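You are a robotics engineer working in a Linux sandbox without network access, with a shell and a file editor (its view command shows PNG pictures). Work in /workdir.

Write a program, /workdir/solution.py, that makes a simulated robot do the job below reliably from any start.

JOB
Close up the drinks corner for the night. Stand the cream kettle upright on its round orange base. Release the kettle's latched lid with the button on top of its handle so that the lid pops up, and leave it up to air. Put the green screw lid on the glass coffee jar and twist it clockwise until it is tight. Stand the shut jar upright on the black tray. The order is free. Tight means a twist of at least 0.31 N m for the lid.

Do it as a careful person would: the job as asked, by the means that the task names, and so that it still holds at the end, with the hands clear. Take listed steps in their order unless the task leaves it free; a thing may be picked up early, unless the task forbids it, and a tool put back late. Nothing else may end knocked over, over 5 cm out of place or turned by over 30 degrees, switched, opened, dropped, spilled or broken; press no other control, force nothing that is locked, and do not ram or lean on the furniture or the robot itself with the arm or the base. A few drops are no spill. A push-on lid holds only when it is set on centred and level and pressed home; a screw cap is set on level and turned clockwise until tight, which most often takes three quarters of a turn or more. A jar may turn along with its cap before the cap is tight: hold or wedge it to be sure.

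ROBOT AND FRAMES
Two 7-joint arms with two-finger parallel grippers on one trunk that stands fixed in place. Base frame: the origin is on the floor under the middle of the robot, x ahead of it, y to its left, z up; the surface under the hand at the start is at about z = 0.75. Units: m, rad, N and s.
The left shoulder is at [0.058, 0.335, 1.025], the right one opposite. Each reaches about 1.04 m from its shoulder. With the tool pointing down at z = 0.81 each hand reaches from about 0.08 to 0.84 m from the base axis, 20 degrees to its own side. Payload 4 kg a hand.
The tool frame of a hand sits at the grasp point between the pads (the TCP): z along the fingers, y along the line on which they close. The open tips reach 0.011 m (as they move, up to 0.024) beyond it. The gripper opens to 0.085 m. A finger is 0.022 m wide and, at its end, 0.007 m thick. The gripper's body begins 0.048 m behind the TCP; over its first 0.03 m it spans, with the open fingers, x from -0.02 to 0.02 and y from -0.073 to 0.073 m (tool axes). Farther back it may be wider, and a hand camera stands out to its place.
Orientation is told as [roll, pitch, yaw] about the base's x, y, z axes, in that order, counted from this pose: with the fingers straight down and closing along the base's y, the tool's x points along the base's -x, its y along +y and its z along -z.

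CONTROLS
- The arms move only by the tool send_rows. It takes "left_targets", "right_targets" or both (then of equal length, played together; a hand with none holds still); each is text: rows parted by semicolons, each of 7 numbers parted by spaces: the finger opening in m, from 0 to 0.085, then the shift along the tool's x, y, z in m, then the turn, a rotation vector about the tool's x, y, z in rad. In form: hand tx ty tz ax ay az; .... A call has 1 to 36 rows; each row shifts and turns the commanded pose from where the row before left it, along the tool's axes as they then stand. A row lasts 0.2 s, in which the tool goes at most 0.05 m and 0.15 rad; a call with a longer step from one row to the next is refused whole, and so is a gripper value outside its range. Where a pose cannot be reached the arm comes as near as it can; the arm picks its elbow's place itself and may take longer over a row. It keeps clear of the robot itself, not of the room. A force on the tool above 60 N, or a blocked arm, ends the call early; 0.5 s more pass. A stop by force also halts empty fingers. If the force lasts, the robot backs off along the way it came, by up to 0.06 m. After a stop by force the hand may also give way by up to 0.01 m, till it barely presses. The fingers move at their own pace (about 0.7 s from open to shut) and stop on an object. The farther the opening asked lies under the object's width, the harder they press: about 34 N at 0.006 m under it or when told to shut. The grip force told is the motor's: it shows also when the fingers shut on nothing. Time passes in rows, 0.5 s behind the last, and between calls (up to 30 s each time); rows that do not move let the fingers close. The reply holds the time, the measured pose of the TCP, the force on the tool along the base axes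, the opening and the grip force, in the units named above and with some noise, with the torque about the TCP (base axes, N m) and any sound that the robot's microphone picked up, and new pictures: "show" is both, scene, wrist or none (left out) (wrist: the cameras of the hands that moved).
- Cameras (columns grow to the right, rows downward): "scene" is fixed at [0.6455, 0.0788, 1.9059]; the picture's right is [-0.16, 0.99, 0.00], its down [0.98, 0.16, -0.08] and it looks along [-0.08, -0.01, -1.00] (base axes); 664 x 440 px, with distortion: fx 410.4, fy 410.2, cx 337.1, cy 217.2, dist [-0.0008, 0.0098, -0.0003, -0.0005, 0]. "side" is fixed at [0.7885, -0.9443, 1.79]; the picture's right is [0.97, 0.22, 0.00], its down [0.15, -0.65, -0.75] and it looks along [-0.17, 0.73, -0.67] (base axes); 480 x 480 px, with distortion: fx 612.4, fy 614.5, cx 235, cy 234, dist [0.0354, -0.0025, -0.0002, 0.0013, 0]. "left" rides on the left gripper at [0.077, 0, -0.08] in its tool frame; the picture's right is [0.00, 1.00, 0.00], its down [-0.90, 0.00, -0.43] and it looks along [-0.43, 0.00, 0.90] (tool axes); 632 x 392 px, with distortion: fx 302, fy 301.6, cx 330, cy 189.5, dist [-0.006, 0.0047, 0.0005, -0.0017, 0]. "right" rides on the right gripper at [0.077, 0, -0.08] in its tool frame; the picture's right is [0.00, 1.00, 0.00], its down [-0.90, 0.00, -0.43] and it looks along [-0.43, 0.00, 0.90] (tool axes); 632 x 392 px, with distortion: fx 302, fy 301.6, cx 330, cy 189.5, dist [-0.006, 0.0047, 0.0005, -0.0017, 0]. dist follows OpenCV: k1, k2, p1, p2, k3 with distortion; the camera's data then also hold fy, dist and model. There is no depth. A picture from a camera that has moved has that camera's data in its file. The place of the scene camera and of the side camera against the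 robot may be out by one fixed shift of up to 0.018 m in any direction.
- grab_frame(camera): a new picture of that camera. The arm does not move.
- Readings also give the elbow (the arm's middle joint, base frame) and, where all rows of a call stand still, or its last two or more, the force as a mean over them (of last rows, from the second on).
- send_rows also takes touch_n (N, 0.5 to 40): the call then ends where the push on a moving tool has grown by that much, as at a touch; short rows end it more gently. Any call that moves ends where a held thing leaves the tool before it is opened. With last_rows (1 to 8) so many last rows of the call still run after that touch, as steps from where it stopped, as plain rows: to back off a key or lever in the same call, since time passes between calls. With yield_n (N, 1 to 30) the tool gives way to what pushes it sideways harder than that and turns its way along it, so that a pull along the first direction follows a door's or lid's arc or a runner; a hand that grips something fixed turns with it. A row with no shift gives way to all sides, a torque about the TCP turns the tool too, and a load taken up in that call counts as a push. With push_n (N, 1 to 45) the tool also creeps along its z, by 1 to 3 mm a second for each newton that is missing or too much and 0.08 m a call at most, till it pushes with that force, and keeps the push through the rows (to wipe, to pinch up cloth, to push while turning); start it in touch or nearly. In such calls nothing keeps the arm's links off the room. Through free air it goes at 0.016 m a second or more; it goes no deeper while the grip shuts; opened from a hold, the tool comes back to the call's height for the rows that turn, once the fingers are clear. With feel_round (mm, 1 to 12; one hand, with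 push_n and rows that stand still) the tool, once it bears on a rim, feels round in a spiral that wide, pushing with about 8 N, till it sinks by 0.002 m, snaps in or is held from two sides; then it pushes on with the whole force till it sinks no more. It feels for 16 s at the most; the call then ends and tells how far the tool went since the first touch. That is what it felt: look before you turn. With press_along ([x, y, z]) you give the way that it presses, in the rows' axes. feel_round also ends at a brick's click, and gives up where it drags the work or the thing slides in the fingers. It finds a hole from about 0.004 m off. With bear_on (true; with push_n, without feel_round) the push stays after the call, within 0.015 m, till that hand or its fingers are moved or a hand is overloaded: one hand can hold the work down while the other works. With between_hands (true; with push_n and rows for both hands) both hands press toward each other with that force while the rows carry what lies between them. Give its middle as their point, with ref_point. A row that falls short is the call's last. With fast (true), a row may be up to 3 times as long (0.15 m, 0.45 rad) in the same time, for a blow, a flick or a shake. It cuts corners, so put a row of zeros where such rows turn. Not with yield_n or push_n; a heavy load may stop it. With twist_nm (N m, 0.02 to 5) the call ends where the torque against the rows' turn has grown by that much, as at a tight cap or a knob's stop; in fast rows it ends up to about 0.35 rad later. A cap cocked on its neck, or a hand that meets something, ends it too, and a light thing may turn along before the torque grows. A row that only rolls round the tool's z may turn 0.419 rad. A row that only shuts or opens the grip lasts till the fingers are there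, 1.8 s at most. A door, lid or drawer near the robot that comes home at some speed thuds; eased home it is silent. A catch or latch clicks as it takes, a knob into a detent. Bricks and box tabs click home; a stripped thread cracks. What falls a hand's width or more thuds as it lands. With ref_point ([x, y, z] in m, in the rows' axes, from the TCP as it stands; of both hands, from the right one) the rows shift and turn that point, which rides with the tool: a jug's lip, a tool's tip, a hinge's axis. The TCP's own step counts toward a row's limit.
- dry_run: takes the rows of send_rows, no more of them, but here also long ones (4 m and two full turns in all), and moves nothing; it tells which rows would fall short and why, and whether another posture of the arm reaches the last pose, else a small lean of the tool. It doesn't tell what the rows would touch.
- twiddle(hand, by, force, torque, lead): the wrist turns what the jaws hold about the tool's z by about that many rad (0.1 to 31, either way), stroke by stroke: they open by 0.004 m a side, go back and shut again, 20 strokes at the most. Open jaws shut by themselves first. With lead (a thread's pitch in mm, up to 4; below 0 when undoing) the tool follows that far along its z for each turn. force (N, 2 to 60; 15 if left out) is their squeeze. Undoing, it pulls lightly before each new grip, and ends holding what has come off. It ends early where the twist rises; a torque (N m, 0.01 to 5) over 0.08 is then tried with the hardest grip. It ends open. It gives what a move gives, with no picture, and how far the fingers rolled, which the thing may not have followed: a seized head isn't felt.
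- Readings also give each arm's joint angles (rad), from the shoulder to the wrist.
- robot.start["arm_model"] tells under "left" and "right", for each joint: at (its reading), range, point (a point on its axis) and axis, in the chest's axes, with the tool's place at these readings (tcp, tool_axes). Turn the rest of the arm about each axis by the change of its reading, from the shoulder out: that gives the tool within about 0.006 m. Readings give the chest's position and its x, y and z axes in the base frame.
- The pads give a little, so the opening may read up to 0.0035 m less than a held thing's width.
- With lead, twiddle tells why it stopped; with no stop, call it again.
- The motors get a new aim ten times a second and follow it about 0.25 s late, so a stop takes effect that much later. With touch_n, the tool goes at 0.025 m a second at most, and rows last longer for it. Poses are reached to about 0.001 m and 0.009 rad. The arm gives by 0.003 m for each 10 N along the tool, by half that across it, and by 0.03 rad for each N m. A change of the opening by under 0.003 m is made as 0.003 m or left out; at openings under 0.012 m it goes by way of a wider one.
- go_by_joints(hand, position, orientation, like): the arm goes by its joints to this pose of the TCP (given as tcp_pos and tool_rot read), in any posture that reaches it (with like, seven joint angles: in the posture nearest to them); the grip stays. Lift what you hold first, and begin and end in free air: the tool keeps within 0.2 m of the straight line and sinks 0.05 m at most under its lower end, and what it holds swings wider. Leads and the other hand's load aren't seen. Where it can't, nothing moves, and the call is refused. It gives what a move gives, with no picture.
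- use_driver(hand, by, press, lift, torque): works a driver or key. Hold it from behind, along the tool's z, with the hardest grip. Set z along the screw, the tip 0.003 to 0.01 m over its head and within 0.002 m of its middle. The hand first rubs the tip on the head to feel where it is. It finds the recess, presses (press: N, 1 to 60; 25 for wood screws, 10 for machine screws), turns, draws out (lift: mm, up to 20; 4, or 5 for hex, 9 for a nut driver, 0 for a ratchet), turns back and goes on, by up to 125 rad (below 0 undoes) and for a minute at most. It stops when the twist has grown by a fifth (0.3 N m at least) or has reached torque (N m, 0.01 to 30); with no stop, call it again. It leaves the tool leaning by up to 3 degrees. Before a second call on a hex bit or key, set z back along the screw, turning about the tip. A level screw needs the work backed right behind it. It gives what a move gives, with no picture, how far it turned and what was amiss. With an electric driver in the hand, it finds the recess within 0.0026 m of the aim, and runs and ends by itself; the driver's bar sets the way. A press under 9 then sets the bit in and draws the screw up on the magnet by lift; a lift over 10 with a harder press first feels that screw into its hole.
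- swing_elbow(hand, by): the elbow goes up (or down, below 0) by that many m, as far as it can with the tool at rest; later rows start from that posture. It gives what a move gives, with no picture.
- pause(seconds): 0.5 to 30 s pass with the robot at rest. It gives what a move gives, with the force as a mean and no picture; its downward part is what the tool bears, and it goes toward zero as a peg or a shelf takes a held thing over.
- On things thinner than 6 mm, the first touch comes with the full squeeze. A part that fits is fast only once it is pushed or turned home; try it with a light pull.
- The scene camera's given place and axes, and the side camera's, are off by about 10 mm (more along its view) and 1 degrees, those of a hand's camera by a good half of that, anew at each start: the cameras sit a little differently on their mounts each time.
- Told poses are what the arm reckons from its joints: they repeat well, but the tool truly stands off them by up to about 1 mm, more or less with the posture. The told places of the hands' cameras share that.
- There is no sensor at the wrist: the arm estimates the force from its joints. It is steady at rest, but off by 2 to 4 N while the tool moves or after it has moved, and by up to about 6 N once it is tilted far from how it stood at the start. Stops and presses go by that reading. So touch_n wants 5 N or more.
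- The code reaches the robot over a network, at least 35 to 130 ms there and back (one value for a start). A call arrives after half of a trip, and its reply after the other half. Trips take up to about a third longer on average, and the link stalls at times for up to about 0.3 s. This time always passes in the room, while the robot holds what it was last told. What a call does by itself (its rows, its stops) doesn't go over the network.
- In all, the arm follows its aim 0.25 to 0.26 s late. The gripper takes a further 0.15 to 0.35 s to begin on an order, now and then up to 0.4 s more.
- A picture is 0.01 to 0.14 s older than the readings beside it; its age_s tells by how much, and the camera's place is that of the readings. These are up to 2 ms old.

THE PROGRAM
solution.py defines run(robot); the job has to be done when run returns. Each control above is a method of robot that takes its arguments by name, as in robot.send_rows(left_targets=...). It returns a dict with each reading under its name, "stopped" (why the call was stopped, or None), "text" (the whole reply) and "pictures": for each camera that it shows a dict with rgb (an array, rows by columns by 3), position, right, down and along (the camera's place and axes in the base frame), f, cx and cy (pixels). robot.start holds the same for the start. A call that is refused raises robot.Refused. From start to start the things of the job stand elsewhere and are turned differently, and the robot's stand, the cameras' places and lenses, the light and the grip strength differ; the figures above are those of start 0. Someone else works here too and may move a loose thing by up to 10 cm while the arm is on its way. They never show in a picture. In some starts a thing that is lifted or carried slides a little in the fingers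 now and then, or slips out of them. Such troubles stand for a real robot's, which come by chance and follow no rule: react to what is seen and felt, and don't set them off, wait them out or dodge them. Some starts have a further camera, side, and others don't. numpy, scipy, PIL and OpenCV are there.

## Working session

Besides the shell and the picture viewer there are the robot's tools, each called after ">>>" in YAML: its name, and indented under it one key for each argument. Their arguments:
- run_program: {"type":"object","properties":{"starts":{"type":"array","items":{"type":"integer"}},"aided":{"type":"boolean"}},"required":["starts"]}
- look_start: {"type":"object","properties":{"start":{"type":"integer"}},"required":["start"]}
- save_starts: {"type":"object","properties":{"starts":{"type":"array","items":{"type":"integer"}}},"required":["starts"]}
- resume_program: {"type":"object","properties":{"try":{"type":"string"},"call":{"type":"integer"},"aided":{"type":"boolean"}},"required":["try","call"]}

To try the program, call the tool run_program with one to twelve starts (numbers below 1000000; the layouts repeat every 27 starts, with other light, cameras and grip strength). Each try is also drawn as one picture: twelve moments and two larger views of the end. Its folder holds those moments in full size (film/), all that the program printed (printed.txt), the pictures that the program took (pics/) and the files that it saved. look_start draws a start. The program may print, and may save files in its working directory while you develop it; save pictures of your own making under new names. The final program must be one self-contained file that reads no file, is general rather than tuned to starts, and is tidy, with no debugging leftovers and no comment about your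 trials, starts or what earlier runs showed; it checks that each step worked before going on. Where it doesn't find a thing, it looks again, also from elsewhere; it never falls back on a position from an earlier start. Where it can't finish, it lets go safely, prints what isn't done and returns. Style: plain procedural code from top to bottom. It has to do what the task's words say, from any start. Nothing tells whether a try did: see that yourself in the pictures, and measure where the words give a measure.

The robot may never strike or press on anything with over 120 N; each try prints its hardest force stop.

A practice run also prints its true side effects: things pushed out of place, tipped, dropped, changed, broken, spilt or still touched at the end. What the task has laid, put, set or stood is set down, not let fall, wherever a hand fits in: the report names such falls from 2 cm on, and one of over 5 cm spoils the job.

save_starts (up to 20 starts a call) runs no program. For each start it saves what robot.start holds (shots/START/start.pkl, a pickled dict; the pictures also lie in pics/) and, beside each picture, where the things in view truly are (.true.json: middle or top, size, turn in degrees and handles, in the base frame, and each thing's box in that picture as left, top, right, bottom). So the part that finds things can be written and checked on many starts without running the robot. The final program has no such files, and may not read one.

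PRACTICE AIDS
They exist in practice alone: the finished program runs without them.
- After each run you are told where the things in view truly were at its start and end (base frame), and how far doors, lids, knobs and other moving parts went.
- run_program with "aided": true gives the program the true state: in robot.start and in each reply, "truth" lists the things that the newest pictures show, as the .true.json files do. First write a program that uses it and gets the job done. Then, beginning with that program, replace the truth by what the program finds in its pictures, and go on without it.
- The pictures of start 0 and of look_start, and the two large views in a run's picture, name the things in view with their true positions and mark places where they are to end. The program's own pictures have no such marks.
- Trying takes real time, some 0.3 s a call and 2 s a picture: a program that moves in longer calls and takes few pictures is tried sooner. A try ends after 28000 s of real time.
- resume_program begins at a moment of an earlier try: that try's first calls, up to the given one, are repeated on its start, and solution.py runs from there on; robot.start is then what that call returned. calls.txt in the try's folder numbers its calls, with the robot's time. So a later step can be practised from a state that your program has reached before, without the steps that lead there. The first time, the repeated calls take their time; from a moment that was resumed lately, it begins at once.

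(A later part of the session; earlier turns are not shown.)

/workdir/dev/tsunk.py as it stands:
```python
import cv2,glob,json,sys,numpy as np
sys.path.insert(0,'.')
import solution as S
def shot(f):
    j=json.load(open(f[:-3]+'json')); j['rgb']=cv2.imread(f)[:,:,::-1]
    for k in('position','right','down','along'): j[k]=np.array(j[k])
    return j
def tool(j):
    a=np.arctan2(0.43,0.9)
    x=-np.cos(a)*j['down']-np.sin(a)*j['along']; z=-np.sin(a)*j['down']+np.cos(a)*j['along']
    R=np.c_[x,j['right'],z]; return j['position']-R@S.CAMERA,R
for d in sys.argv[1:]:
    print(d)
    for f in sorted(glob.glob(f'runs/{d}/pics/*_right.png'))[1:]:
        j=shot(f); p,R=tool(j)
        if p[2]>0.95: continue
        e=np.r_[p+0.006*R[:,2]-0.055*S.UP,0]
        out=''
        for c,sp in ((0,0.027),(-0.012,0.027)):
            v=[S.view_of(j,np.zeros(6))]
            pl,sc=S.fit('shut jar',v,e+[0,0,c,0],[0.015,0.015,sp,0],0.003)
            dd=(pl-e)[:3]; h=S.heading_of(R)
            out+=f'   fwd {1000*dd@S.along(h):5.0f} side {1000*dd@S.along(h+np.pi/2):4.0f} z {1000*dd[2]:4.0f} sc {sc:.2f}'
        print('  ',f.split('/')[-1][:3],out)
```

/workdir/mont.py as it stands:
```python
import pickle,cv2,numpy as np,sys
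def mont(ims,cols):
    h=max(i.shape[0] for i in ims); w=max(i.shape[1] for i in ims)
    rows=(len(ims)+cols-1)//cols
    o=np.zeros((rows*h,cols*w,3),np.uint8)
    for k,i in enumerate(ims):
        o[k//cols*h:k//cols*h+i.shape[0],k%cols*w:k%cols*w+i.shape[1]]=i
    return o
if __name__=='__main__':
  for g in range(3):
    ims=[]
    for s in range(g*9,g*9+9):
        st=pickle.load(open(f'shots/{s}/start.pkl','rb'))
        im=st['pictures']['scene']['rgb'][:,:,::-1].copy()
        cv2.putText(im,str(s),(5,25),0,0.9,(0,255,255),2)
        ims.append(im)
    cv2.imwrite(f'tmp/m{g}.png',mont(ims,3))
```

>>> run_program:
  starts: [5400,5403,5405,5407,5410,5412,5414,5415,5422,5423,5424,5426]

```text
start 5400: the program ran to its end; ended at 379 s after 219 calls; force stops 0; side effects: none; picture: runs/057_start5400/film.png
truly, at the start (base frame, m): electric kettle middle [0.74, 0.123, 0.824], turned -90.0 degrees; kettle base top [0.933, 0.252, 0.766], turned -9.0 degrees; kettle lid middle [0.74, 0.14, 0.896], turned to 0.0 degrees (shut 0.0, open 80.0); coffee jar middle [0.383, 0.208, 0.804], turned 120.0 degrees; tea tray top [0.479, -0.115, 0.755], turned 96.0 degrees; desk light switch rocker middle [0.23, 0.484, 1.143], turned to 7.0 degrees (shut -7.0, open 7.0); lid middle [0.52, 0.2, 0.763], turned -90.0 degrees; leather tray middle [0.479, -0.115, 0.761], turned 96.0 degrees
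truly, at the end (base frame, m): electric kettle middle [0.93, 0.235, 0.84], turned -104.0 degrees; kettle base top [0.933, 0.252, 0.766], turned -9.0 degrees; kettle lid middle [0.922, 0.204, 0.973], turned to 80.0 degrees (shut 0.0, open 80.0); coffee jar middle [0.478, -0.116, 0.809], turned 116.0 degrees; tea tray top [0.479, -0.115, 0.755], turned 96.0 degrees; teaspoon middle [0.682, -0.678, 0.757], turned -2.0 degrees; lid middle [0.478, -0.116, 0.854], turned 72.0 degrees; kettle lid button middle [0.916, 0.181, 0.914], slid to -0.0 (shut 0.0, open 0.003); cleaning cloth middle [0.795, -0.511, 0.755], its own corners [[0.647, -0.462, 0.751], [0.783, -0.645, 0.751], [0.926, -0.57, 0.754], [0.794, -0.392, 0.773]], 66% lying open; desk light switch rocker middle [0.23, 0.484, 1.143], turned to 7.0 degrees (shut -7.0, open 7.0)
truly, parts that move: kettle lid turns from 0 (shut) to 80 (open) degrees: 0 at the start, 0 to 80 on the way, 80 at the end; desk light switch rocker turns from -7 (shut) to 7 (open) degrees: 7 at the start, 7 to 7 on the way, 7 at the end; kettle lid button slides from 0 (shut) to 3 (open) mm: -0 at the start, -0 to 3 on the way, -0 at the end; kettle switch turns from 0 (shut) to 14 (open) degrees: -0 at the start, -0 to -0 on the way, 0 at the end; earbud case lid turns from 0 (shut) to 100 (open) degrees: -0 at the start, -0 to -0 on the way, -0 at the end; top desk drawer slides from 0 (shut) to 360 (open) mm: 0 at the start, 0 to 0 on the way, 0 at the end
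The lid is screwed on with 0.57 N m.
Done: screwing the lid tight on the jar.
Done: standing the shut jar on the tray.
Done: standing the kettle on its base.
Done: popping the kettle's lid.

start 5403: the program ran to its end; ended at 440 s after 240 calls; force stops 0; side effects: none; picture: runs/057_start5403/film.png
truly, at the start (base frame, m): electric kettle middle [0.63, 0.089, 0.824], turned 0.0 degrees; kettle base top [0.873, 0.234, 0.766], turned -147.0 degrees; kettle lid middle [0.613, 0.089, 0.896], turned to 0.0 degrees (shut 0.0, open 80.0); coffee jar middle [0.358, 0.048, 0.804], turned 59.0 degrees; tea tray top [0.479, -0.198, 0.755], turned -8.0 degrees; leather tray middle [0.479, -0.198, 0.761], turned -8.0 degrees; kettle lid button middle [0.686, 0.089, 0.898], slid to -0.0 (shut 0.0, open 0.003); lid middle [0.47, 0.2, 0.763], turned -90.0 degrees
truly, at the end (base frame, m): electric kettle middle [0.868, 0.219, 0.84], turned -105.0 degrees; kettle base top [0.873, 0.234, 0.766], turned -147.0 degrees; kettle lid middle [0.86, 0.188, 0.973], turned to 80.0 degrees (shut 0.0, open 80.0); coffee jar middle [0.479, -0.2, 0.809], turned 60.0 degrees; tea tray top [0.479, -0.198, 0.755], turned -8.0 degrees; kettle lid button middle [0.854, 0.165, 0.914], slid to -0.0 (shut 0.0, open 0.003); lid middle [0.479, -0.2, 0.853], turned 73.0 degrees; teaspoon middle [0.632, -0.678, 0.757], turned -2.0 degrees; cleaning cloth middle [0.745, -0.511, 0.755], its own corners [[0.597, -0.462, 0.751], [0.733, -0.645, 0.751], [0.876, -0.57, 0.754], [0.744, -0.392, 0.773]], 66% lying open; tea bag middle [0.597, -0.76, 0.76]; bamboo dish middle [0.66, -0.758, 0.757], turned -89.0 degrees; mobile phone middle [0.663, 0.329, 0.755], turned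 -84.0 degrees
truly, parts that move: kettle lid turns from 0 (shut) to 80 (open) degrees: 0 at the start, 0 to 80 on the way, 80 at the end; kettle lid button slides from 0 (shut) to 3 (open) mm: -0 at the start, -0 to 3 on the way, -0 at the end; kettle switch turns from 0 (shut) to 14 (open) degrees: -0 at the start, -0 to -0 on the way, 0 at the end; earbud case lid turns from 0 (shut) to 100 (open) degrees: -0 at the start, -0 to -0 on the way, -0 at the end; top desk drawer slides from 0 (shut) to 360 (open) mm: 0 at the start, 0 to 0 on the way, 0 at the end; middle desk drawer slides from 0 (shut) to 360 (open) mm: 0 at the start, 0 to 0 on the way, 0 at the end
The lid is screwed on with 0.99 N m.
Done: screwing the lid tight on the jar.
Done: standing the shut jar on the tray.
Done: standing the kettle on its base.
Done: popping the kettle's lid.

start 5405: the program ran to its end; ended at 636 s after 380 calls; force stops 0; side effects: none; picture: runs/057_start5405/film.png
truly, at the start (base frame, m): electric kettle middle [0.632, 0.135, 0.824], turned 25.0 degrees; kettle base top [0.912, 0.405, 0.766], turned -90.0 degrees; kettle lid middle [0.617, 0.128, 0.896], turned to 0.0 degrees (shut 0.0, open 80.0); coffee jar middle [0.347, 0.163, 0.804], turned -169.0 degrees; tea tray top [0.444, -0.178, 0.755], turned -57.0 degrees; desk light switch rocker middle [0.18, 0.484, 1.143], turned to 7.0 degrees (shut -7.0, open 7.0); kettle lid button middle [0.683, 0.158, 0.898], slid to -0.0 (shut 0.0, open 0.003); lid middle [0.47, 0.2, 0.763], turned -90.0 degrees; leather tray middle [0.444, -0.178, 0.761], turned -57.0 degrees; mobile phone middle [0.663, 0.329, 0.755], turned -84.0 degrees
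truly, at the end (base frame, m): electric kettle middle [0.9, 0.415, 0.84], turned 147.0 degrees; kettle base top [0.912, 0.405, 0.766], turned -90.0 degrees; kettle lid middle [0.873, 0.433, 0.973], turned to 80.0 degrees (shut 0.0, open 80.0); coffee jar middle [0.447, -0.18, 0.809], turned -168.0 degrees; tea tray top [0.444, -0.178, 0.755], turned -57.0 degrees; teaspoon middle [0.632, -0.678, 0.757], turned -2.0 degrees; lid middle [0.447, -0.18, 0.853], turned 101.0 degrees; cleaning cloth middle [0.745, -0.511, 0.755], its own corners [[0.597, -0.462, 0.751], [0.733, -0.645, 0.751], [0.876, -0.57, 0.754], [0.744, -0.392, 0.773]], 66% lying open; tea bag middle [0.597, -0.76, 0.76]; bamboo dish middle [0.66, -0.758, 0.757], turned -89.0 degrees; mobile phone middle [0.663, 0.329, 0.755], turned -84.0 degrees
truly, parts that move: kettle lid turns from 0 (shut) to 80 (open) degrees: 0 at the start, 0 to 80 on the way, 80 at the end; desk light switch rocker turns from -7 (shut) to 7 (open) degrees: 7 at the start, 7 to 7 on the way, 7 at the end; kettle lid button slides from 0 (shut) to 3 (open) mm: -0 at the start, -0 to 3 on the way, -0 at the end; kettle switch turns from 0 (shut) to 14 (open) degrees: -0 at the start, -0 to -0 on the way, 0 at the end; earbud case lid turns from 0 (shut) to 100 (open) degrees: -0 at the start, -0 to -0 on the way, -0 at the end; top desk drawer slides from 0 (shut) to 360 (open) mm: 0 at the start, 0 to 0 on the way, 0 at the end
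The lid is screwed on with 1.19 N m.
Setback: the right arm did not get where it was sent.
Setback: the right hand was stopped on its way.
Done: screwing the lid tight on the jar.
Done: standing the shut jar on the tray.
Done: standing the kettle on its base.
Done: popping the kettle's lid.

start 5407: the program ran to its end; ended at 407 s after 253 calls; force stops 0; side effects: none; picture: runs/057_start5407/film.png
truly, at the start (base frame, m): electric kettle middle [0.632, 0.165, 0.824], turned 173.0 degrees; kettle base top [0.862, 0.405, 0.766], turned -90.0 degrees; kettle lid middle [0.648, 0.163, 0.896], turned to 0.0 degrees (shut 0.0, open 80.0); coffee jar middle [0.341, 0.309, 0.804], turned -46.0 degrees; tea tray top [0.343, -0.15, 0.755], turned -89.0 degrees; desk light switch rocker middle [0.13, 0.484, 1.143], turned to 7.0 degrees (shut -7.0, open 7.0); kettle lid button middle [0.576, 0.172, 0.898], slid to -0.0 (shut 0.0, open 0.003); leather tray middle [0.343, -0.15, 0.761], turned -89.0 degrees; mobile phone middle [0.613, 0.329, 0.755], turned -84.0 degrees; lid middle [0.42, 0.2, 0.763], turned -90.0 degrees; earbud case lid middle [0.732, 0.396, 0.77], turned to -0.0 degrees (shut 0.0, open 100.0); kettle switch middle [0.57, 0.173, 0.765], turned to -0.0 degrees (shut 0.0, open 14.0)
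truly, at the end (base frame, m): electric kettle middle [0.847, 0.414, 0.84], turned 156.0 degrees; kettle base top [0.862, 0.405, 0.766], turned -90.0 degrees; kettle lid middle [0.818, 0.428, 0.973], turned to 80.0 degrees (shut 0.0, open 80.0); coffee jar middle [0.344, -0.151, 0.809], turned 8.0 degrees; tea tray top [0.343, -0.15, 0.755], turned -89.0 degrees; teaspoon middle [0.582, -0.678, 0.757], turned -2.0 degrees; cleaning cloth middle [0.695, -0.511, 0.755], its own corners [[0.547, -0.462, 0.751], [0.683, -0.645, 0.751], [0.826, -0.57, 0.754], [0.694, -0.392, 0.773]], 66% lying open; tea bag middle [0.547, -0.76, 0.76]; tea bag middle [0.61, -0.758, 0.76]; bamboo dish middle [0.61, -0.758, 0.757], turned -89.0 degrees; mobile phone middle [0.613, 0.329, 0.755], turned -84.0 degrees; kettle lid button middle [0.796, 0.437, 0.914], slid to -0.0 (shut 0.0, open 0.003)
truly, parts that move: kettle lid turns from 0 (shut) to 80 (open) degrees: 0 at the start, 0 to 80 on the way, 80 at the end; desk light switch rocker turns from -7 (shut) to 7 (open) degrees: 7 at the start, 7 to 7 on the way, 7 at the end; kettle lid button slides from 0 (shut) to 3 (open) mm: -0 at the start, -0 to 0.7 on the way, -0 at the end; earbud case lid turns from 0 (shut) to 100 (open) degrees: -0 at the start, -0 to -0 on the way, -0 at the end; kettle switch turns from 0 (shut) to 14 (open) degrees: -0 at the start, -0 to -0 on the way, 0 at the end
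The lid is screwed on with 0.58 N m.
Done: screwing the lid tight on the jar.
Done: standing the shut jar on the tray.
Done: standing the kettle on its base.
Done: popping the kettle's lid.

start 5410: the program ran to its end; ended at 368 s after 199 calls; force stops 0; side effects: none; picture: runs/057_start5410/film.png
truly, at the start (base frame, m): electric kettle middle [0.682, 0.165, 0.824], turned -69.0 degrees; kettle base top [0.926, 0.226, 0.766], turned 44.0 degrees; kettle lid middle [0.676, 0.181, 0.896], turned to 0.0 degrees (shut 0.0, open 80.0); coffee jar middle [0.388, -0.053, 0.804], turned -159.0 degrees; tea tray top [0.63, -0.095, 0.755], turned -3.0 degrees; desk light switch rocker middle [0.23, 0.484, 1.143], turned to 7.0 degrees (shut -7.0, open 7.0); lid middle [0.52, 0.2, 0.763], turned -90.0 degrees; kettle lid button middle [0.702, 0.113, 0.898], slid to -0.0 (shut 0.0, open 0.003); mobile phone middle [0.713, 0.329, 0.755], turned -84.0 degrees; kettle switch middle [0.704, 0.107, 0.765], turned to -0.0 degrees (shut 0.0, open 14.0)
truly, at the end (base frame, m): electric kettle middle [0.924, 0.21, 0.84], turned -106.0 degrees; kettle base top [0.926, 0.226, 0.766], turned 44.0 degrees; kettle lid middle [0.915, 0.179, 0.973], turned to 80.0 degrees (shut 0.0, open 80.0); coffee jar middle [0.632, -0.098, 0.809], turned -158.0 degrees; tea tray top [0.63, -0.095, 0.755], turned -3.0 degrees; lid middle [0.632, -0.098, 0.853], turned 32.0 degrees; teaspoon middle [0.682, -0.678, 0.757], turned -2.0 degrees; kettle lid button middle [0.909, 0.156, 0.914], slid to -0.0 (shut 0.0, open 0.003); cleaning cloth middle [0.795, -0.511, 0.755], its own corners [[0.647, -0.462, 0.751], [0.783, -0.645, 0.751], [0.926, -0.57, 0.754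], [0.794, -0.392, 0.773]], 66% lying open; desk light switch rocker middle [0.23, 0.484, 1.143], turned to 7.0 degrees (shut -7.0, open 7.0)
truly, parts that move: kettle lid turns from 0 (shut) to 80 (open) degrees: 0 at the start, 0 to 80 on the way, 80 at the end; desk light switch rocker turns from -7 (shut) to 7 (open) degrees: 7 at the start, 7 to 7 on the way, 7 at the end; kettle lid button slides from 0 (shut) to 3 (open) mm: -0 at the start, -0 to 0.1 on the way, -0 at the end; kettle switch turns from 0 (shut) to 14 (open) degrees: -0 at the start, -0 to -0 on the way, 0 at the end; earbud case lid turns from 0 (shut) to 100 (open) degrees: -0 at the start, -0 to -0 on the way, -0 at the end; top desk drawer slides from 0 (shut) to 360 (open) mm: 0 at the start, 0 to 0 on the way, 0 at the end; middle desk drawer slides from 0 (shut) to 360 (open) mm: 0 at the start, 0 to 0 on the way, 0 at the end
The lid is screwed on with 1.05 N m.
Done: screwing the lid tight on the jar.
Done: standing the shut jar on the tray.
Done: standing the kettle on its base.
Done: popping the kettle's lid.

start 5412: the program ran to its end; ended at 355 s after 203 calls; force stops 0; side effects: none; picture: runs/057_start5412/film.png
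truly, at the start (base frame, m): electric kettle middle [0.723, 0.115, 0.824], turned -86.0 degrees; kettle base top [0.923, 0.268, 0.766], turned 1.0 degrees; kettle lid middle [0.722, 0.132, 0.896], turned to 0.0 degrees (shut 0.0, open 80.0); coffee jar middle [0.682, 0.266, 0.804], turned -83.0 degrees; tea tray top [0.438, -0.13, 0.755], turned -92.0 degrees; desk light switch rocker middle [0.23, 0.534, 1.143], turned to 7.0 degrees (shut -7.0, open 7.0); lid middle [0.52, 0.25, 0.763], turned -90.0 degrees; kettle lid button middle [0.727, 0.06, 0.898], slid to -0.0 (shut 0.0, open 0.003); leather tray middle [0.438, -0.13, 0.761], turned -92.0 degrees; mobile phone middle [0.713, 0.379, 0.755], turned -84.0 degrees
truly, at the end (base frame, m): electric kettle middle [0.922, 0.252, 0.84], turned -95.0 degrees; kettle base top [0.923, 0.268, 0.766], turned 1.0 degrees; kettle lid middle [0.919, 0.22, 0.973], turned to 80.0 degrees (shut 0.0, open 80.0); coffee jar middle [0.437, -0.13, 0.809], turned -9.0 degrees; tea tray top [0.438, -0.13, 0.755], turned -92.0 degrees; teaspoon middle [0.682, -0.628, 0.757], turned -2.0 degrees; tea bag middle [0.647, -0.71, 0.76]; tea bag middle [0.71, -0.708, 0.76]; bamboo dish middle [0.71, -0.708, 0.757], turned -89.0 degrees; lid middle [0.437, -0.13, 0.853], turned 42.0 degrees; kettle lid button middle [0.918, 0.196, 0.914], slid to -0.0 (shut 0.0, open 0.003); cleaning cloth middle [0.795, -0.461, 0.755], its own corners [[0.647, -0.412, 0.751], [0.783, -0.595, 0.751], [0.926, -0.52, 0.754], [0.794, -0.342, 0.773]], 66% lying open
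truly, parts that move: kettle lid turns from 0 (shut) to 80 (open) degrees: 0 at the start, 0 to 80 on the way, 80 at the end; desk light switch rocker turns from -7 (shut) to 7 (open) degrees: 7 at the start, 7 to 7 on the way, 7 at the end; kettle lid button slides from 0 (shut) to 3 (open) mm: -0 at the start, -0 to 2.7 on the way, -0 at the end; kettle switch turns from 0 (shut) to 14 (open) degrees: -0 at the start, -0 to -0 on the way, 0 at the end; earbud case lid turns from 0 (shut) to 100 (open) degrees: -0 at the start, -0 to -0 on the way, -0 at the end; top desk drawer slides from 0 (shut) to 360 (open) mm: 0 at the start, 0 to 0 on the way, 0 at the end; middle desk drawer slides from 0 (shut) to 360 (open) mm: 0 at the start, 0 to 0 on the way, 0 at the end
The lid is screwed on with 0.58 N m.
Done: screwing the lid tight on the jar.
Done: standing the shut jar on the tray.
Done: standing the kettle on its base.
Done: popping the kettle's lid.

start 5414: the program ran to its end; ended at 343 s after 208 calls; force stops 0; side effects: none; picture: runs/057_start5414/film.png
truly, at the start (base frame, m): electric kettle middle [0.69, 0.173, 0.824], turned -90.0 degrees; kettle base top [0.912, 0.455, 0.766], turned -90.0 degrees; kettle lid middle [0.69, 0.19, 0.896], turned to 0.0 degrees (shut 0.0, open 80.0); coffee jar middle [0.553, 0.273, 0.804], turned -157.0 degrees; tea tray top [0.611, -0.116, 0.755], turned 94.0 degrees; desk light switch rocker middle [0.18, 0.534, 1.143], turned to 7.0 degrees (shut -7.0, open 7.0); lid middle [0.47, 0.25, 0.763], turned -90.0 degrees; kettle lid button middle [0.69, 0.117, 0.898], slid to -0.0 (shut 0.0, open 0.003)
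truly, at the end (base frame, m): electric kettle middle [0.916, 0.439, 0.84], turned -83.0 degrees; kettle base top [0.912, 0.455, 0.766], turned -90.0 degrees; kettle lid middle [0.92, 0.406, 0.973], turned to 80.0 degrees (shut 0.0, open 80.0); coffee jar middle [0.611, -0.117, 0.809], turned -135.0 degrees; tea tray top [0.611, -0.116, 0.755], turned 94.0 degrees; teaspoon middle [0.632, -0.628, 0.757], turned -2.0 degrees; tea bag middle [0.597, -0.71, 0.76]; bamboo dish middle [0.66, -0.708, 0.757], turned -89.0 degrees; cleaning cloth middle [0.745, -0.461, 0.755], its own corners [[0.597, -0.412, 0.751], [0.733, -0.595, 0.751], [0.876, -0.52, 0.754], [0.744, -0.342, 0.773]], 66% lying open; lid middle [0.611, -0.117, 0.853], turned 47.0 degrees
truly, parts that move: kettle lid turns from 0 (shut) to 80 (open) degrees: 0 at the start, 0 to 80 on the way, 80 at the end; desk light switch rocker turns from -7 (shut) to 7 (open) degrees: 7 at the start, 7 to 7 on the way, 7 at the end; kettle lid button slides from 0 (shut) to 3 (open) mm: -0 at the start, -0 to 3 on the way, -0 at the end; kettle switch turns from 0 (shut) to 14 (open) degrees: -0 at the start, -0 to -0 on the way, 0 at the end; earbud case lid turns from 0 (shut) to 100 (open) degrees: -0 at the start, -0 to -0 on the way, -0 at the end; top desk drawer slides from 0 (shut) to 360 (open) mm: 0 at the start, 0 to 0 on the way, 0 at the end
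The lid is screwed on with 0.84 N m.
Done: screwing the lid tight on the jar.
Done: standing the shut jar on the tray.
Done: standing the kettle on its base.
Done: popping the kettle's lid.

start 5415: the program ran to its end; ended at 358 s after 211 calls; force stops 0; side effects: none; picture: runs/057_start5415/film.png
truly, at the start (base frame, m): electric kettle middle [0.69, 0.123, 0.824], turned -90.0 degrees; kettle base top [0.912, 0.405, 0.766], turned -90.0 degrees; kettle lid middle [0.69, 0.14, 0.896], turned to 0.0 degrees (shut 0.0, open 80.0); coffee jar middle [0.565, 0.063, 0.804], turned -61.0 degrees; tea tray top [0.472, -0.237, 0.755], turned 9.0 degrees; desk light switch rocker middle [0.18, 0.484, 1.143], turned to 7.0 degrees (shut -7.0, open 7.0); kettle lid button middle [0.69, 0.067, 0.898], slid to -0.0 (shut 0.0, open 0.003); lid middle [0.47, 0.2, 0.763], turned -90.0 degrees; mobile phone middle [0.663, 0.329, 0.755], turned -84.0 degrees; leather tray middle [0.472, -0.237, 0.761], turned 9.0 degrees; earbud case lid middle [0.782, 0.396, 0.77], turned to -0.0 degrees (shut 0.0, open 100.0); earbud case middle [0.782, 0.396, 0.757], turned -66.0 degrees; kettle switch middle [0.69, 0.061, 0.765], turned to -0.0 degrees (shut 0.0, open 14.0)
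truly, at the end (base frame, m): electric kettle middle [0.913, 0.389, 0.84], turned -86.0 degrees; kettle base top [0.912, 0.405, 0.766], turned -90.0 degrees; kettle lid middle [0.915, 0.356, 0.973], turned to 80.0 degrees (shut 0.0, open 80.0); coffee jar middle [0.472, -0.238, 0.809], turned 54.0 degrees; tea tray top [0.472, -0.237, 0.755], turned 9.0 degrees; lid middle [0.472, -0.238, 0.853], turned 68.0 degrees; teaspoon middle [0.632, -0.678, 0.757], turned -2.0 degrees; cleaning cloth middle [0.745, -0.511, 0.755], its own corners [[0.597, -0.462, 0.751], [0.733, -0.645, 0.751], [0.876, -0.57, 0.754], [0.744, -0.392, 0.773]], 66% lying open; tea bag middle [0.597, -0.76, 0.76]; leather tray middle [0.472, -0.237, 0.761], turned 9.0 degrees; tea bag middle [0.66, -0.758, 0.76]; bamboo dish middle [0.66, -0.758, 0.757], turned -89.0 degrees; mobile phone middle [0.663, 0.329, 0.755], turned -84.0 degrees
truly, parts that move: kettle lid turns from 0 (shut) to 80 (open) degrees: 0 at the start, 0 to 80 on the way, 80 at the end; desk light switch rocker turns from -7 (shut) to 7 (open) degrees: 7 at the start, 7 to 7 on the way, 7 at the end; kettle lid button slides from 0 (shut) to 3 (open) mm: -0 at the start, -0 to 3 on the way, -0 at the end; earbud case lid turns from 0 (shut) to 100 (open) degrees: -0 at the start, -0 to -0 on the way, -0 at the end; kettle switch turns from 0 (shut) to 14 (open) degrees: -0 at the start, -0 to -0 on the way, 0 at the end; top desk drawer slides from 0 (shut) to 360 (open) mm: 0 at the start, 0 to 0 on the way, 0 at the end; middle desk drawer slides from 0 (shut) to 360 (open) mm: 0 at the start, 0 to 0 on the way, 0 at the end
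The lid is screwed on with 0.69 N m.
Done: screwing the lid tight on the jar.
Done: standing the shut jar on the tray.
Done: standing the kettle on its base.
Done: popping the kettle's lid.

start 5422: the program ran to its end; ended at 366 s after 208 calls; force stops 0; side effects: none; picture: runs/057_start5422/film.png
truly, at the start (base frame, m): electric kettle middle [0.616, 0.166, 0.824], turned -89.0 degrees; kettle base top [0.81, 0.229, 0.766], turned 130.0 degrees; kettle lid middle [0.616, 0.183, 0.896], turned to 0.0 degrees (shut 0.0, open 80.0); coffee jar middle [0.389, 0.12, 0.804], turned 74.0 degrees; tea tray top [0.52, -0.202, 0.755], turned 5.0 degrees; desk light switch rocker middle [0.13, 0.484, 1.143], turned to 7.0 degrees (shut -7.0, open 7.0); kettle lid button middle [0.618, 0.11, 0.898], slid to -0.0 (shut 0.0, open 0.003); leather tray middle [0.52, -0.202, 0.761], turned 5.0 degrees; lid middle [0.42, 0.2, 0.763], turned -90.0 degrees
truly, at the end (base frame, m): electric kettle middle [0.808, 0.213, 0.84], turned -105.0 degrees; kettle base top [0.81, 0.229, 0.766], turned 130.0 degrees; kettle lid middle [0.8, 0.182, 0.973], turned to 80.0 degrees (shut 0.0, open 80.0); coffee jar middle [0.52, -0.202, 0.809], turned 79.0 degrees; tea tray top [0.52, -0.202, 0.755], turned 5.0 degrees; kettle lid button middle [0.794, 0.159, 0.914], slid to -0.0 (shut 0.0, open 0.003); teaspoon middle [0.582, -0.678, 0.757], turned -2.0 degrees; cleaning cloth middle [0.695, -0.511, 0.755], its own corners [[0.547, -0.462, 0.751], [0.683, -0.645, 0.751], [0.826, -0.57, 0.754], [0.694, -0.392, 0.773]], 66% lying open; lid middle [0.52, -0.202, 0.854], turned 67.0 degrees; tea bag middle [0.547, -0.76, 0.76]; tea bag middle [0.61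, -0.758, 0.76]; bamboo dish middle [0.61, -0.758, 0.757], turned -89.0 degrees; mobile phone middle [0.613, 0.329, 0.755], turned -84.0 degrees; tea bag middle [0.673, -0.756, 0.76]; kettle switch middle [0.792, 0.153, 0.781], turned to 0.0 degrees (shut 0.0, open 14.0)
truly, parts that move: kettle lid turns from 0 (shut) to 80 (open) degrees: 0 at the start, 0 to 80 on the way, 80 at the end; desk light switch rocker turns from -7 (shut) to 7 (open) degrees: 7 at the start, 7 to 7 on the way, 7 at the end; kettle lid button slides from 0 (shut) to 3 (open) mm: -0 at the start, -0 to 0.8 on the way, -0 at the end; kettle switch turns from 0 (shut) to 14 (open) degrees: -0 at the start, -0 to -0 on the way, 0 at the end; earbud case lid turns from 0 (shut) to 100 (open) degrees: -0 at the start, -0 to -0 on the way, -0 at the end
The lid is screwed on with 0.68 N m.
Done: screwing the lid tight on the jar.
Done: standing the shut jar on the tray.
Done: standing the kettle on its base.
Done: popping the kettle's lid.

start 5423: the program ran to its end; ended at 406 s after 224 calls; force stops 0; side effects: none; picture: runs/057_start5423/film.png
truly, at the start (base frame, m): electric kettle middle [0.699, 0.178, 0.824], turned 176.0 degrees; kettle base top [0.862, 0.405, 0.766], turned -90.0 degrees; kettle lid middle [0.715, 0.177, 0.896], turned to 0.0 degrees (shut 0.0, open 80.0); coffee jar middle [0.557, 0.065, 0.804], turned 87.0 degrees; tea tray top [0.347, -0.145, 0.755], turned -83.0 degrees; kettle lid button middle [0.643, 0.182, 0.898], slid to -0.0 (shut 0.0, open 0.003); lid middle [0.42, 0.2, 0.763], turned -90.0 degrees; leather tray middle [0.347, -0.145, 0.761], turned -83.0 degrees; mobile phone middle [0.613, 0.329, 0.755], turned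 -84.0 degrees
truly, at the end (base frame, m): electric kettle middle [0.848, 0.414, 0.84], turned 155.0 degrees; kettle base top [0.862, 0.405, 0.766], turned -90.0 degrees; kettle lid middle [0.818, 0.428, 0.973], turned to 80.0 degrees (shut 0.0, open 80.0); coffee jar middle [0.347, -0.147, 0.809], turned 116.0 degrees; tea tray top [0.347, -0.145, 0.755], turned -83.0 degrees; teaspoon middle [0.582, -0.678, 0.757], turned -2.0 degrees; cleaning cloth middle [0.695, -0.511, 0.755], its own corners [[0.547, -0.462, 0.751], [0.683, -0.645, 0.751], [0.826, -0.57, 0.754], [0.694, -0.392, 0.773]], 66% lying open; tea bag middle [0.547, -0.76, 0.76]; tea bag middle [0.61, -0.758, 0.76]; bamboo dish middle [0.61, -0.758, 0.757], turned -89.0 degrees; mobile phone middle [0.613, 0.329, 0.755], turned -84.0 degrees; kettle lid button middle [0.797, 0.438, 0.914], slid to -0.0 (shut 0.0, open 0.003)
truly, parts that move: kettle lid turns from 0 (shut) to 80 (open) degrees: 0 at the start, 0 to 80 on the way, 80 at the end; kettle lid button slides from 0 (shut) to 3 (open) mm: -0 at the start, -0 to 0.7 on the way, -0 at the end; kettle switch turns from 0 (shut) to 14 (open) degrees: -0 at the start, -0 to -0 on the way, 0 at the end; earbud case lid turns from 0 (shut) to 100 (open) degrees: -0 at the start, -0 to -0 on the way, -0 at the end
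The lid is screwed on with 0.65 N m.
Done: screwing the lid tight on the jar.
Done: standing the shut jar on the tray.
Done: standing the kettle on its base.
Done: popping the kettle's lid.

start 5424: the program ran to its end; ended at 496 s after 289 calls; force stops 0; side effects: none; picture: runs/057_start5424/film.png
truly, at the start (base frame, m): electric kettle middle [0.651, 0.139, 0.824], turned -86.0 degrees; kettle base top [0.975, 0.221, 0.766], turned 32.0 degrees; kettle lid middle [0.65, 0.156, 0.896], turned to 0.0 degrees (shut 0.0, open 80.0); coffee jar middle [0.434, 0.097, 0.804], turned -141.0 degrees; tea tray top [0.483, -0.165, 0.755], turned -71.0 degrees; desk light switch rocker middle [0.18, 0.484, 1.143], turned to 7.0 degrees (shut -7.0, open 7.0); kettle lid button middle [0.656, 0.084, 0.898], slid to -0.0 (shut 0.0, open 0.003); leather tray middle [0.483, -0.165, 0.761], turned -71.0 degrees; lid middle [0.47, 0.2, 0.763], turned -90.0 degrees
truly, at the end (base frame, m): electric kettle middle [0.933, 0.239, 0.84], turned 127.0 degrees; kettle base top [0.941, 0.224, 0.766], turned 31.0 degrees; kettle lid middle [0.913, 0.265, 0.973], turned to 80.0 degrees (shut 0.0, open 80.0); coffee jar middle [0.485, -0.166, 0.809], turned -143.0 degrees; tea tray top [0.483, -0.165, 0.755], turned -71.0 degrees; teaspoon middle [0.632, -0.678, 0.757], turned -2.0 degrees; cleaning cloth middle [0.745, -0.511, 0.755], its own corners [[0.597, -0.462, 0.751], [0.733, -0.645, 0.751], [0.876, -0.57, 0.754], [0.744, -0.392, 0.773]], 66% lying open; lid middle [0.485, -0.166, 0.853], turned 55.0 degrees; tea bag middle [0.597, -0.76, 0.76]; tea bag middle [0.66, -0.758, 0.76]; kettle lid button middle [0.899, 0.283, 0.914], slid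 to -0.0 (shut 0.0, open 0.003); bamboo dish middle [0.66, -0.758, 0.757], turned -89.0 degrees; mobile phone middle [0.663, 0.329, 0.755], turned -84.0 degrees
truly, parts that move: kettle lid turns from 0 (shut) to 80 (open) degrees: 0 at the start, 0 to 80 on the way, 80 at the end; desk light switch rocker turns from -7 (shut) to 7 (open) degrees: 7 at the start, 7 to 7 on the way, 7 at the end; kettle lid button slides from 0 (shut) to 3 (open) mm: -0 at the start, -0 to 3 on the way, -0 at the end; kettle switch turns from 0 (shut) to 14 (open) degrees: -0 at the start, -0 to -0 on the way, 0 at the end; earbud case lid turns from 0 (shut) to 100 (open) degrees: -0 at the start, -0 to -0 on the way, -0 at the end
The lid is screwed on with 0.51 N m.
Done: screwing the lid tight on the jar.
Done: standing the shut jar on the tray.
Done: standing the kettle on its base.
Done: popping the kettle's lid.

start 5426: the program ran to its end; ended at 447 s after 261 calls; force stops 0; side effects: none; picture: runs/057_start5426/film.png
truly, at the start (base frame, m): electric kettle middle [0.652, 0.145, 0.824], turned 85.0 degrees; kettle base top [0.918, 0.216, 0.766], turned 50.0 degrees; kettle lid middle [0.651, 0.129, 0.896], turned to 0.0 degrees (shut 0.0, open 80.0); coffee jar middle [0.336, -0.01, 0.804], turned -163.0 degrees; tea tray top [0.471, -0.23, 0.755], turned 91.0 degrees; desk light switch rocker middle [0.18, 0.484, 1.143], turned to 7.0 degrees (shut -7.0, open 7.0); kettle lid button middle [0.657, 0.201, 0.898], slid to -0.0 (shut 0.0, open 0.003); lid middle [0.47, 0.2, 0.763], turned -90.0 degrees; leather tray middle [0.471, -0.23, 0.761], turned 91.0 degrees
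truly, at the end (base frame, m): electric kettle middle [0.911, 0.232, 0.84], turned 119.0 degrees; kettle base top [0.918, 0.216, 0.766], turned 49.0 degrees; kettle lid middle [0.895, 0.26, 0.973], turned to 80.0 degrees (shut 0.0, open 80.0); coffee jar middle [0.475, -0.23, 0.809], turned -176.0 degrees; tea tray top [0.471, -0.23, 0.755], turned 91.0 degrees; lid middle [0.475, -0.23, 0.853], turned 61.0 degrees; teaspoon middle [0.632, -0.678, 0.757], turned -2.0 degrees; cleaning cloth middle [0.745, -0.511, 0.755], its own corners [[0.597, -0.462, 0.751], [0.733, -0.645, 0.751], [0.876, -0.57, 0.754], [0.744, -0.392, 0.773]], 66% lying open; tea bag middle [0.597, -0.76, 0.76]; kettle lid button middle [0.883, 0.281, 0.914], slid to -0.0 (shut 0.0, open 0.003); tea bag middle [0.66, -0.758, 0.76]; leather tray middle [0.471, -0.23, 0.761], turned 91.0 degrees; bamboo dish middle [0.66, -0.758, 0.757], turned -89.0 degrees; mobile phone middle [0.663, 0.329, 0.755], turned -84.0 degrees
truly, parts that move: kettle lid turns from 0 (shut) to 80 (open) degrees: 0 at the start, 0 to 80 on the way, 80 at the end; desk light switch rocker turns from -7 (shut) to 7 (open) degrees: 7 at the start, 7 to 7 on the way, 7 at the end; kettle lid button slides from 0 (shut) to 3 (open) mm: -0 at the start, -0 to 0.6 on the way, -0 at the end; kettle switch turns from 0 (shut) to 14 (open) degrees: -0 at the start, -0 to -0 on the way, 0 at the end; earbud case lid turns from 0 (shut) to 100 (open) degrees: -0 at the start, -0 to -0 on the way, -0 at the end; top desk drawer slides from 0 (shut) to 360 (open) mm: 0 at the start, 0 to 0 on the way, 0 at the end; middle desk drawer slides from 0 (shut) to 360 (open) mm: 0 at the start, 0 to 0 on the way, 0 at the end
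The lid is screwed on with 0.83 N m.
Done: screwing the lid tight on the jar.
Done: standing the shut jar on the tray.
Done: standing the kettle on its base.
Done: popping the kettle's lid.
```

```bash
cd /workdir && python3 - <<'E'
import cv2,glob,json,sys,numpy as np
sys.path.insert(0,'.')
from mont import mont
ims=[]
for d in sorted(glob.glob('runs/057_*')):
    fs=sorted(glob.glob(d+'/pics/*_left.png')); rs=sorted(glob.glob(d+'/pics/*_right.png'))
    last_r=int(rs[-1].split('/')[-1][:3])
    jar=[f for f in fs if int(f.split('/')[-1][:3])>last_r][0]
    a,b=(cv2.resize(cv2.imread(f)[:300,160:500],None,fx=0.8,fy=0.8) for f in (jar,fs[-1]))
    im=np.hstack([a,b]); im=np.clip(im.astype(float)*1.3,0,255).astype(np.uint8)
    cv2.putText(im,d[-4:],(5,22),0,0.7,(0,255,255),2); ims.append(im)
cv2.imwrite('tmp/ends.png',mont(ims,3))
E
python3 dev/tsunk.py 057_start5405 | cut -c1-6,47-100; md5sum solution.py dev/final_d.py runs/057_start5400/solution.py
```

```text
057_st
   182 fwd     8 side   10 z   -4 sc 0.73
   184 fwd     8 side   10 z   -4 sc 0.72
   186 fwd     8 side   10 z   -4 sc 0.72
   188 fwd     9 side   10 z   -4 sc 0.74
   191 fwd    27 side   10 z  -37 sc 0.60
   193 fwd    27 side   10 z  -36 sc 0.59
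   196 fwd    27 side   10 z  -36 sc 0.61
   198 fwd    23 side   12 z  -35 sc 0.46
   200 fwd    23 side   12 z  -34 sc 0.43
   243 fwd     9 side   10 z   -3 sc 0.74
   246 fwd     7 side   10 z  -28 sc 0.61
   286 fwd     9 side   10 z   -4 sc 0.76
   288 fwd     9 side   10 z   -4 sc 0.72
   290 fwd     9 side   10 z   -4 sc 0.74
   292 fwd    10 side   10 z   -4 sc 0.73
   294 fwd     9 side   10 z   -4 sc 0.73
   297 fwd     9 side   10 z   -4 sc 0.73
   299 fwd     9 side   10 z   -4 sc 0.71
   301 fwd    10 side   10 z   -4 sc 0.68
   303 fwd     9 side   10 z   -4 sc 0.68
   305 fwd     9 side   10 z   -4 sc 0.68
   307 fwd     9 side   10 z   -4 sc 0.69
   309 fwd     9 side   10 z   -4 sc 0.81
0119876fe707043c97ba24c2ecdb9928  solution.py
0119876fe707043c97ba24c2ecdb9928  dev/final_d.py
0119876fe707043c97ba24c2ecdb9928  runs/057_start5400/solution.py
```

View /workdir/tmp/ends.png

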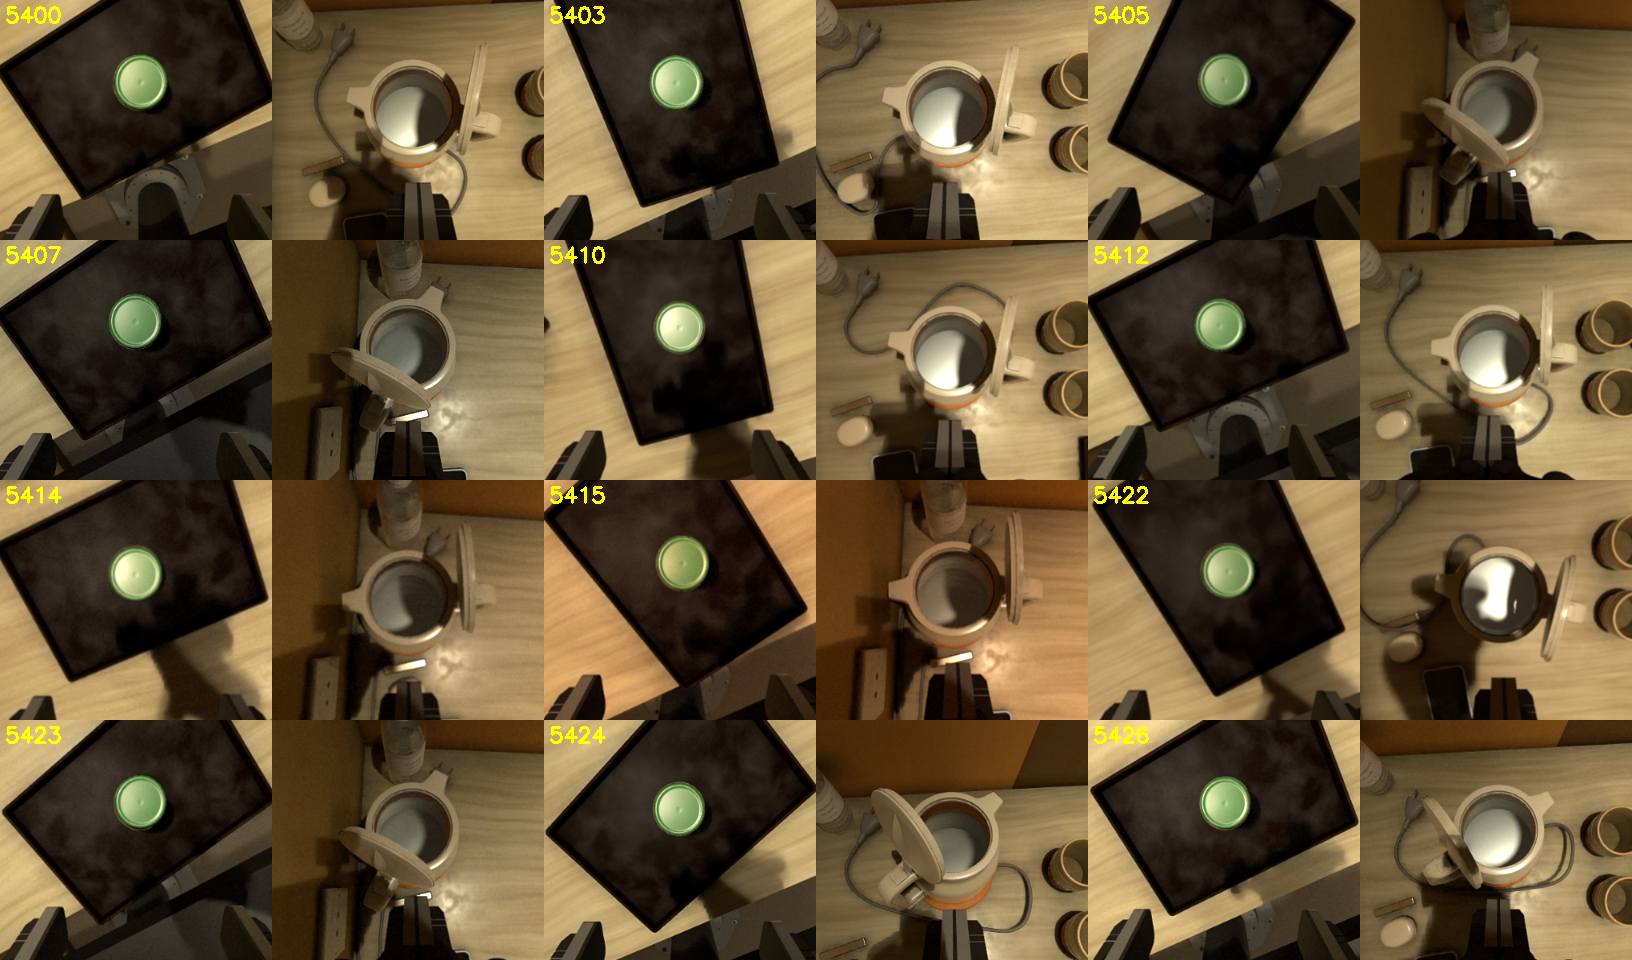

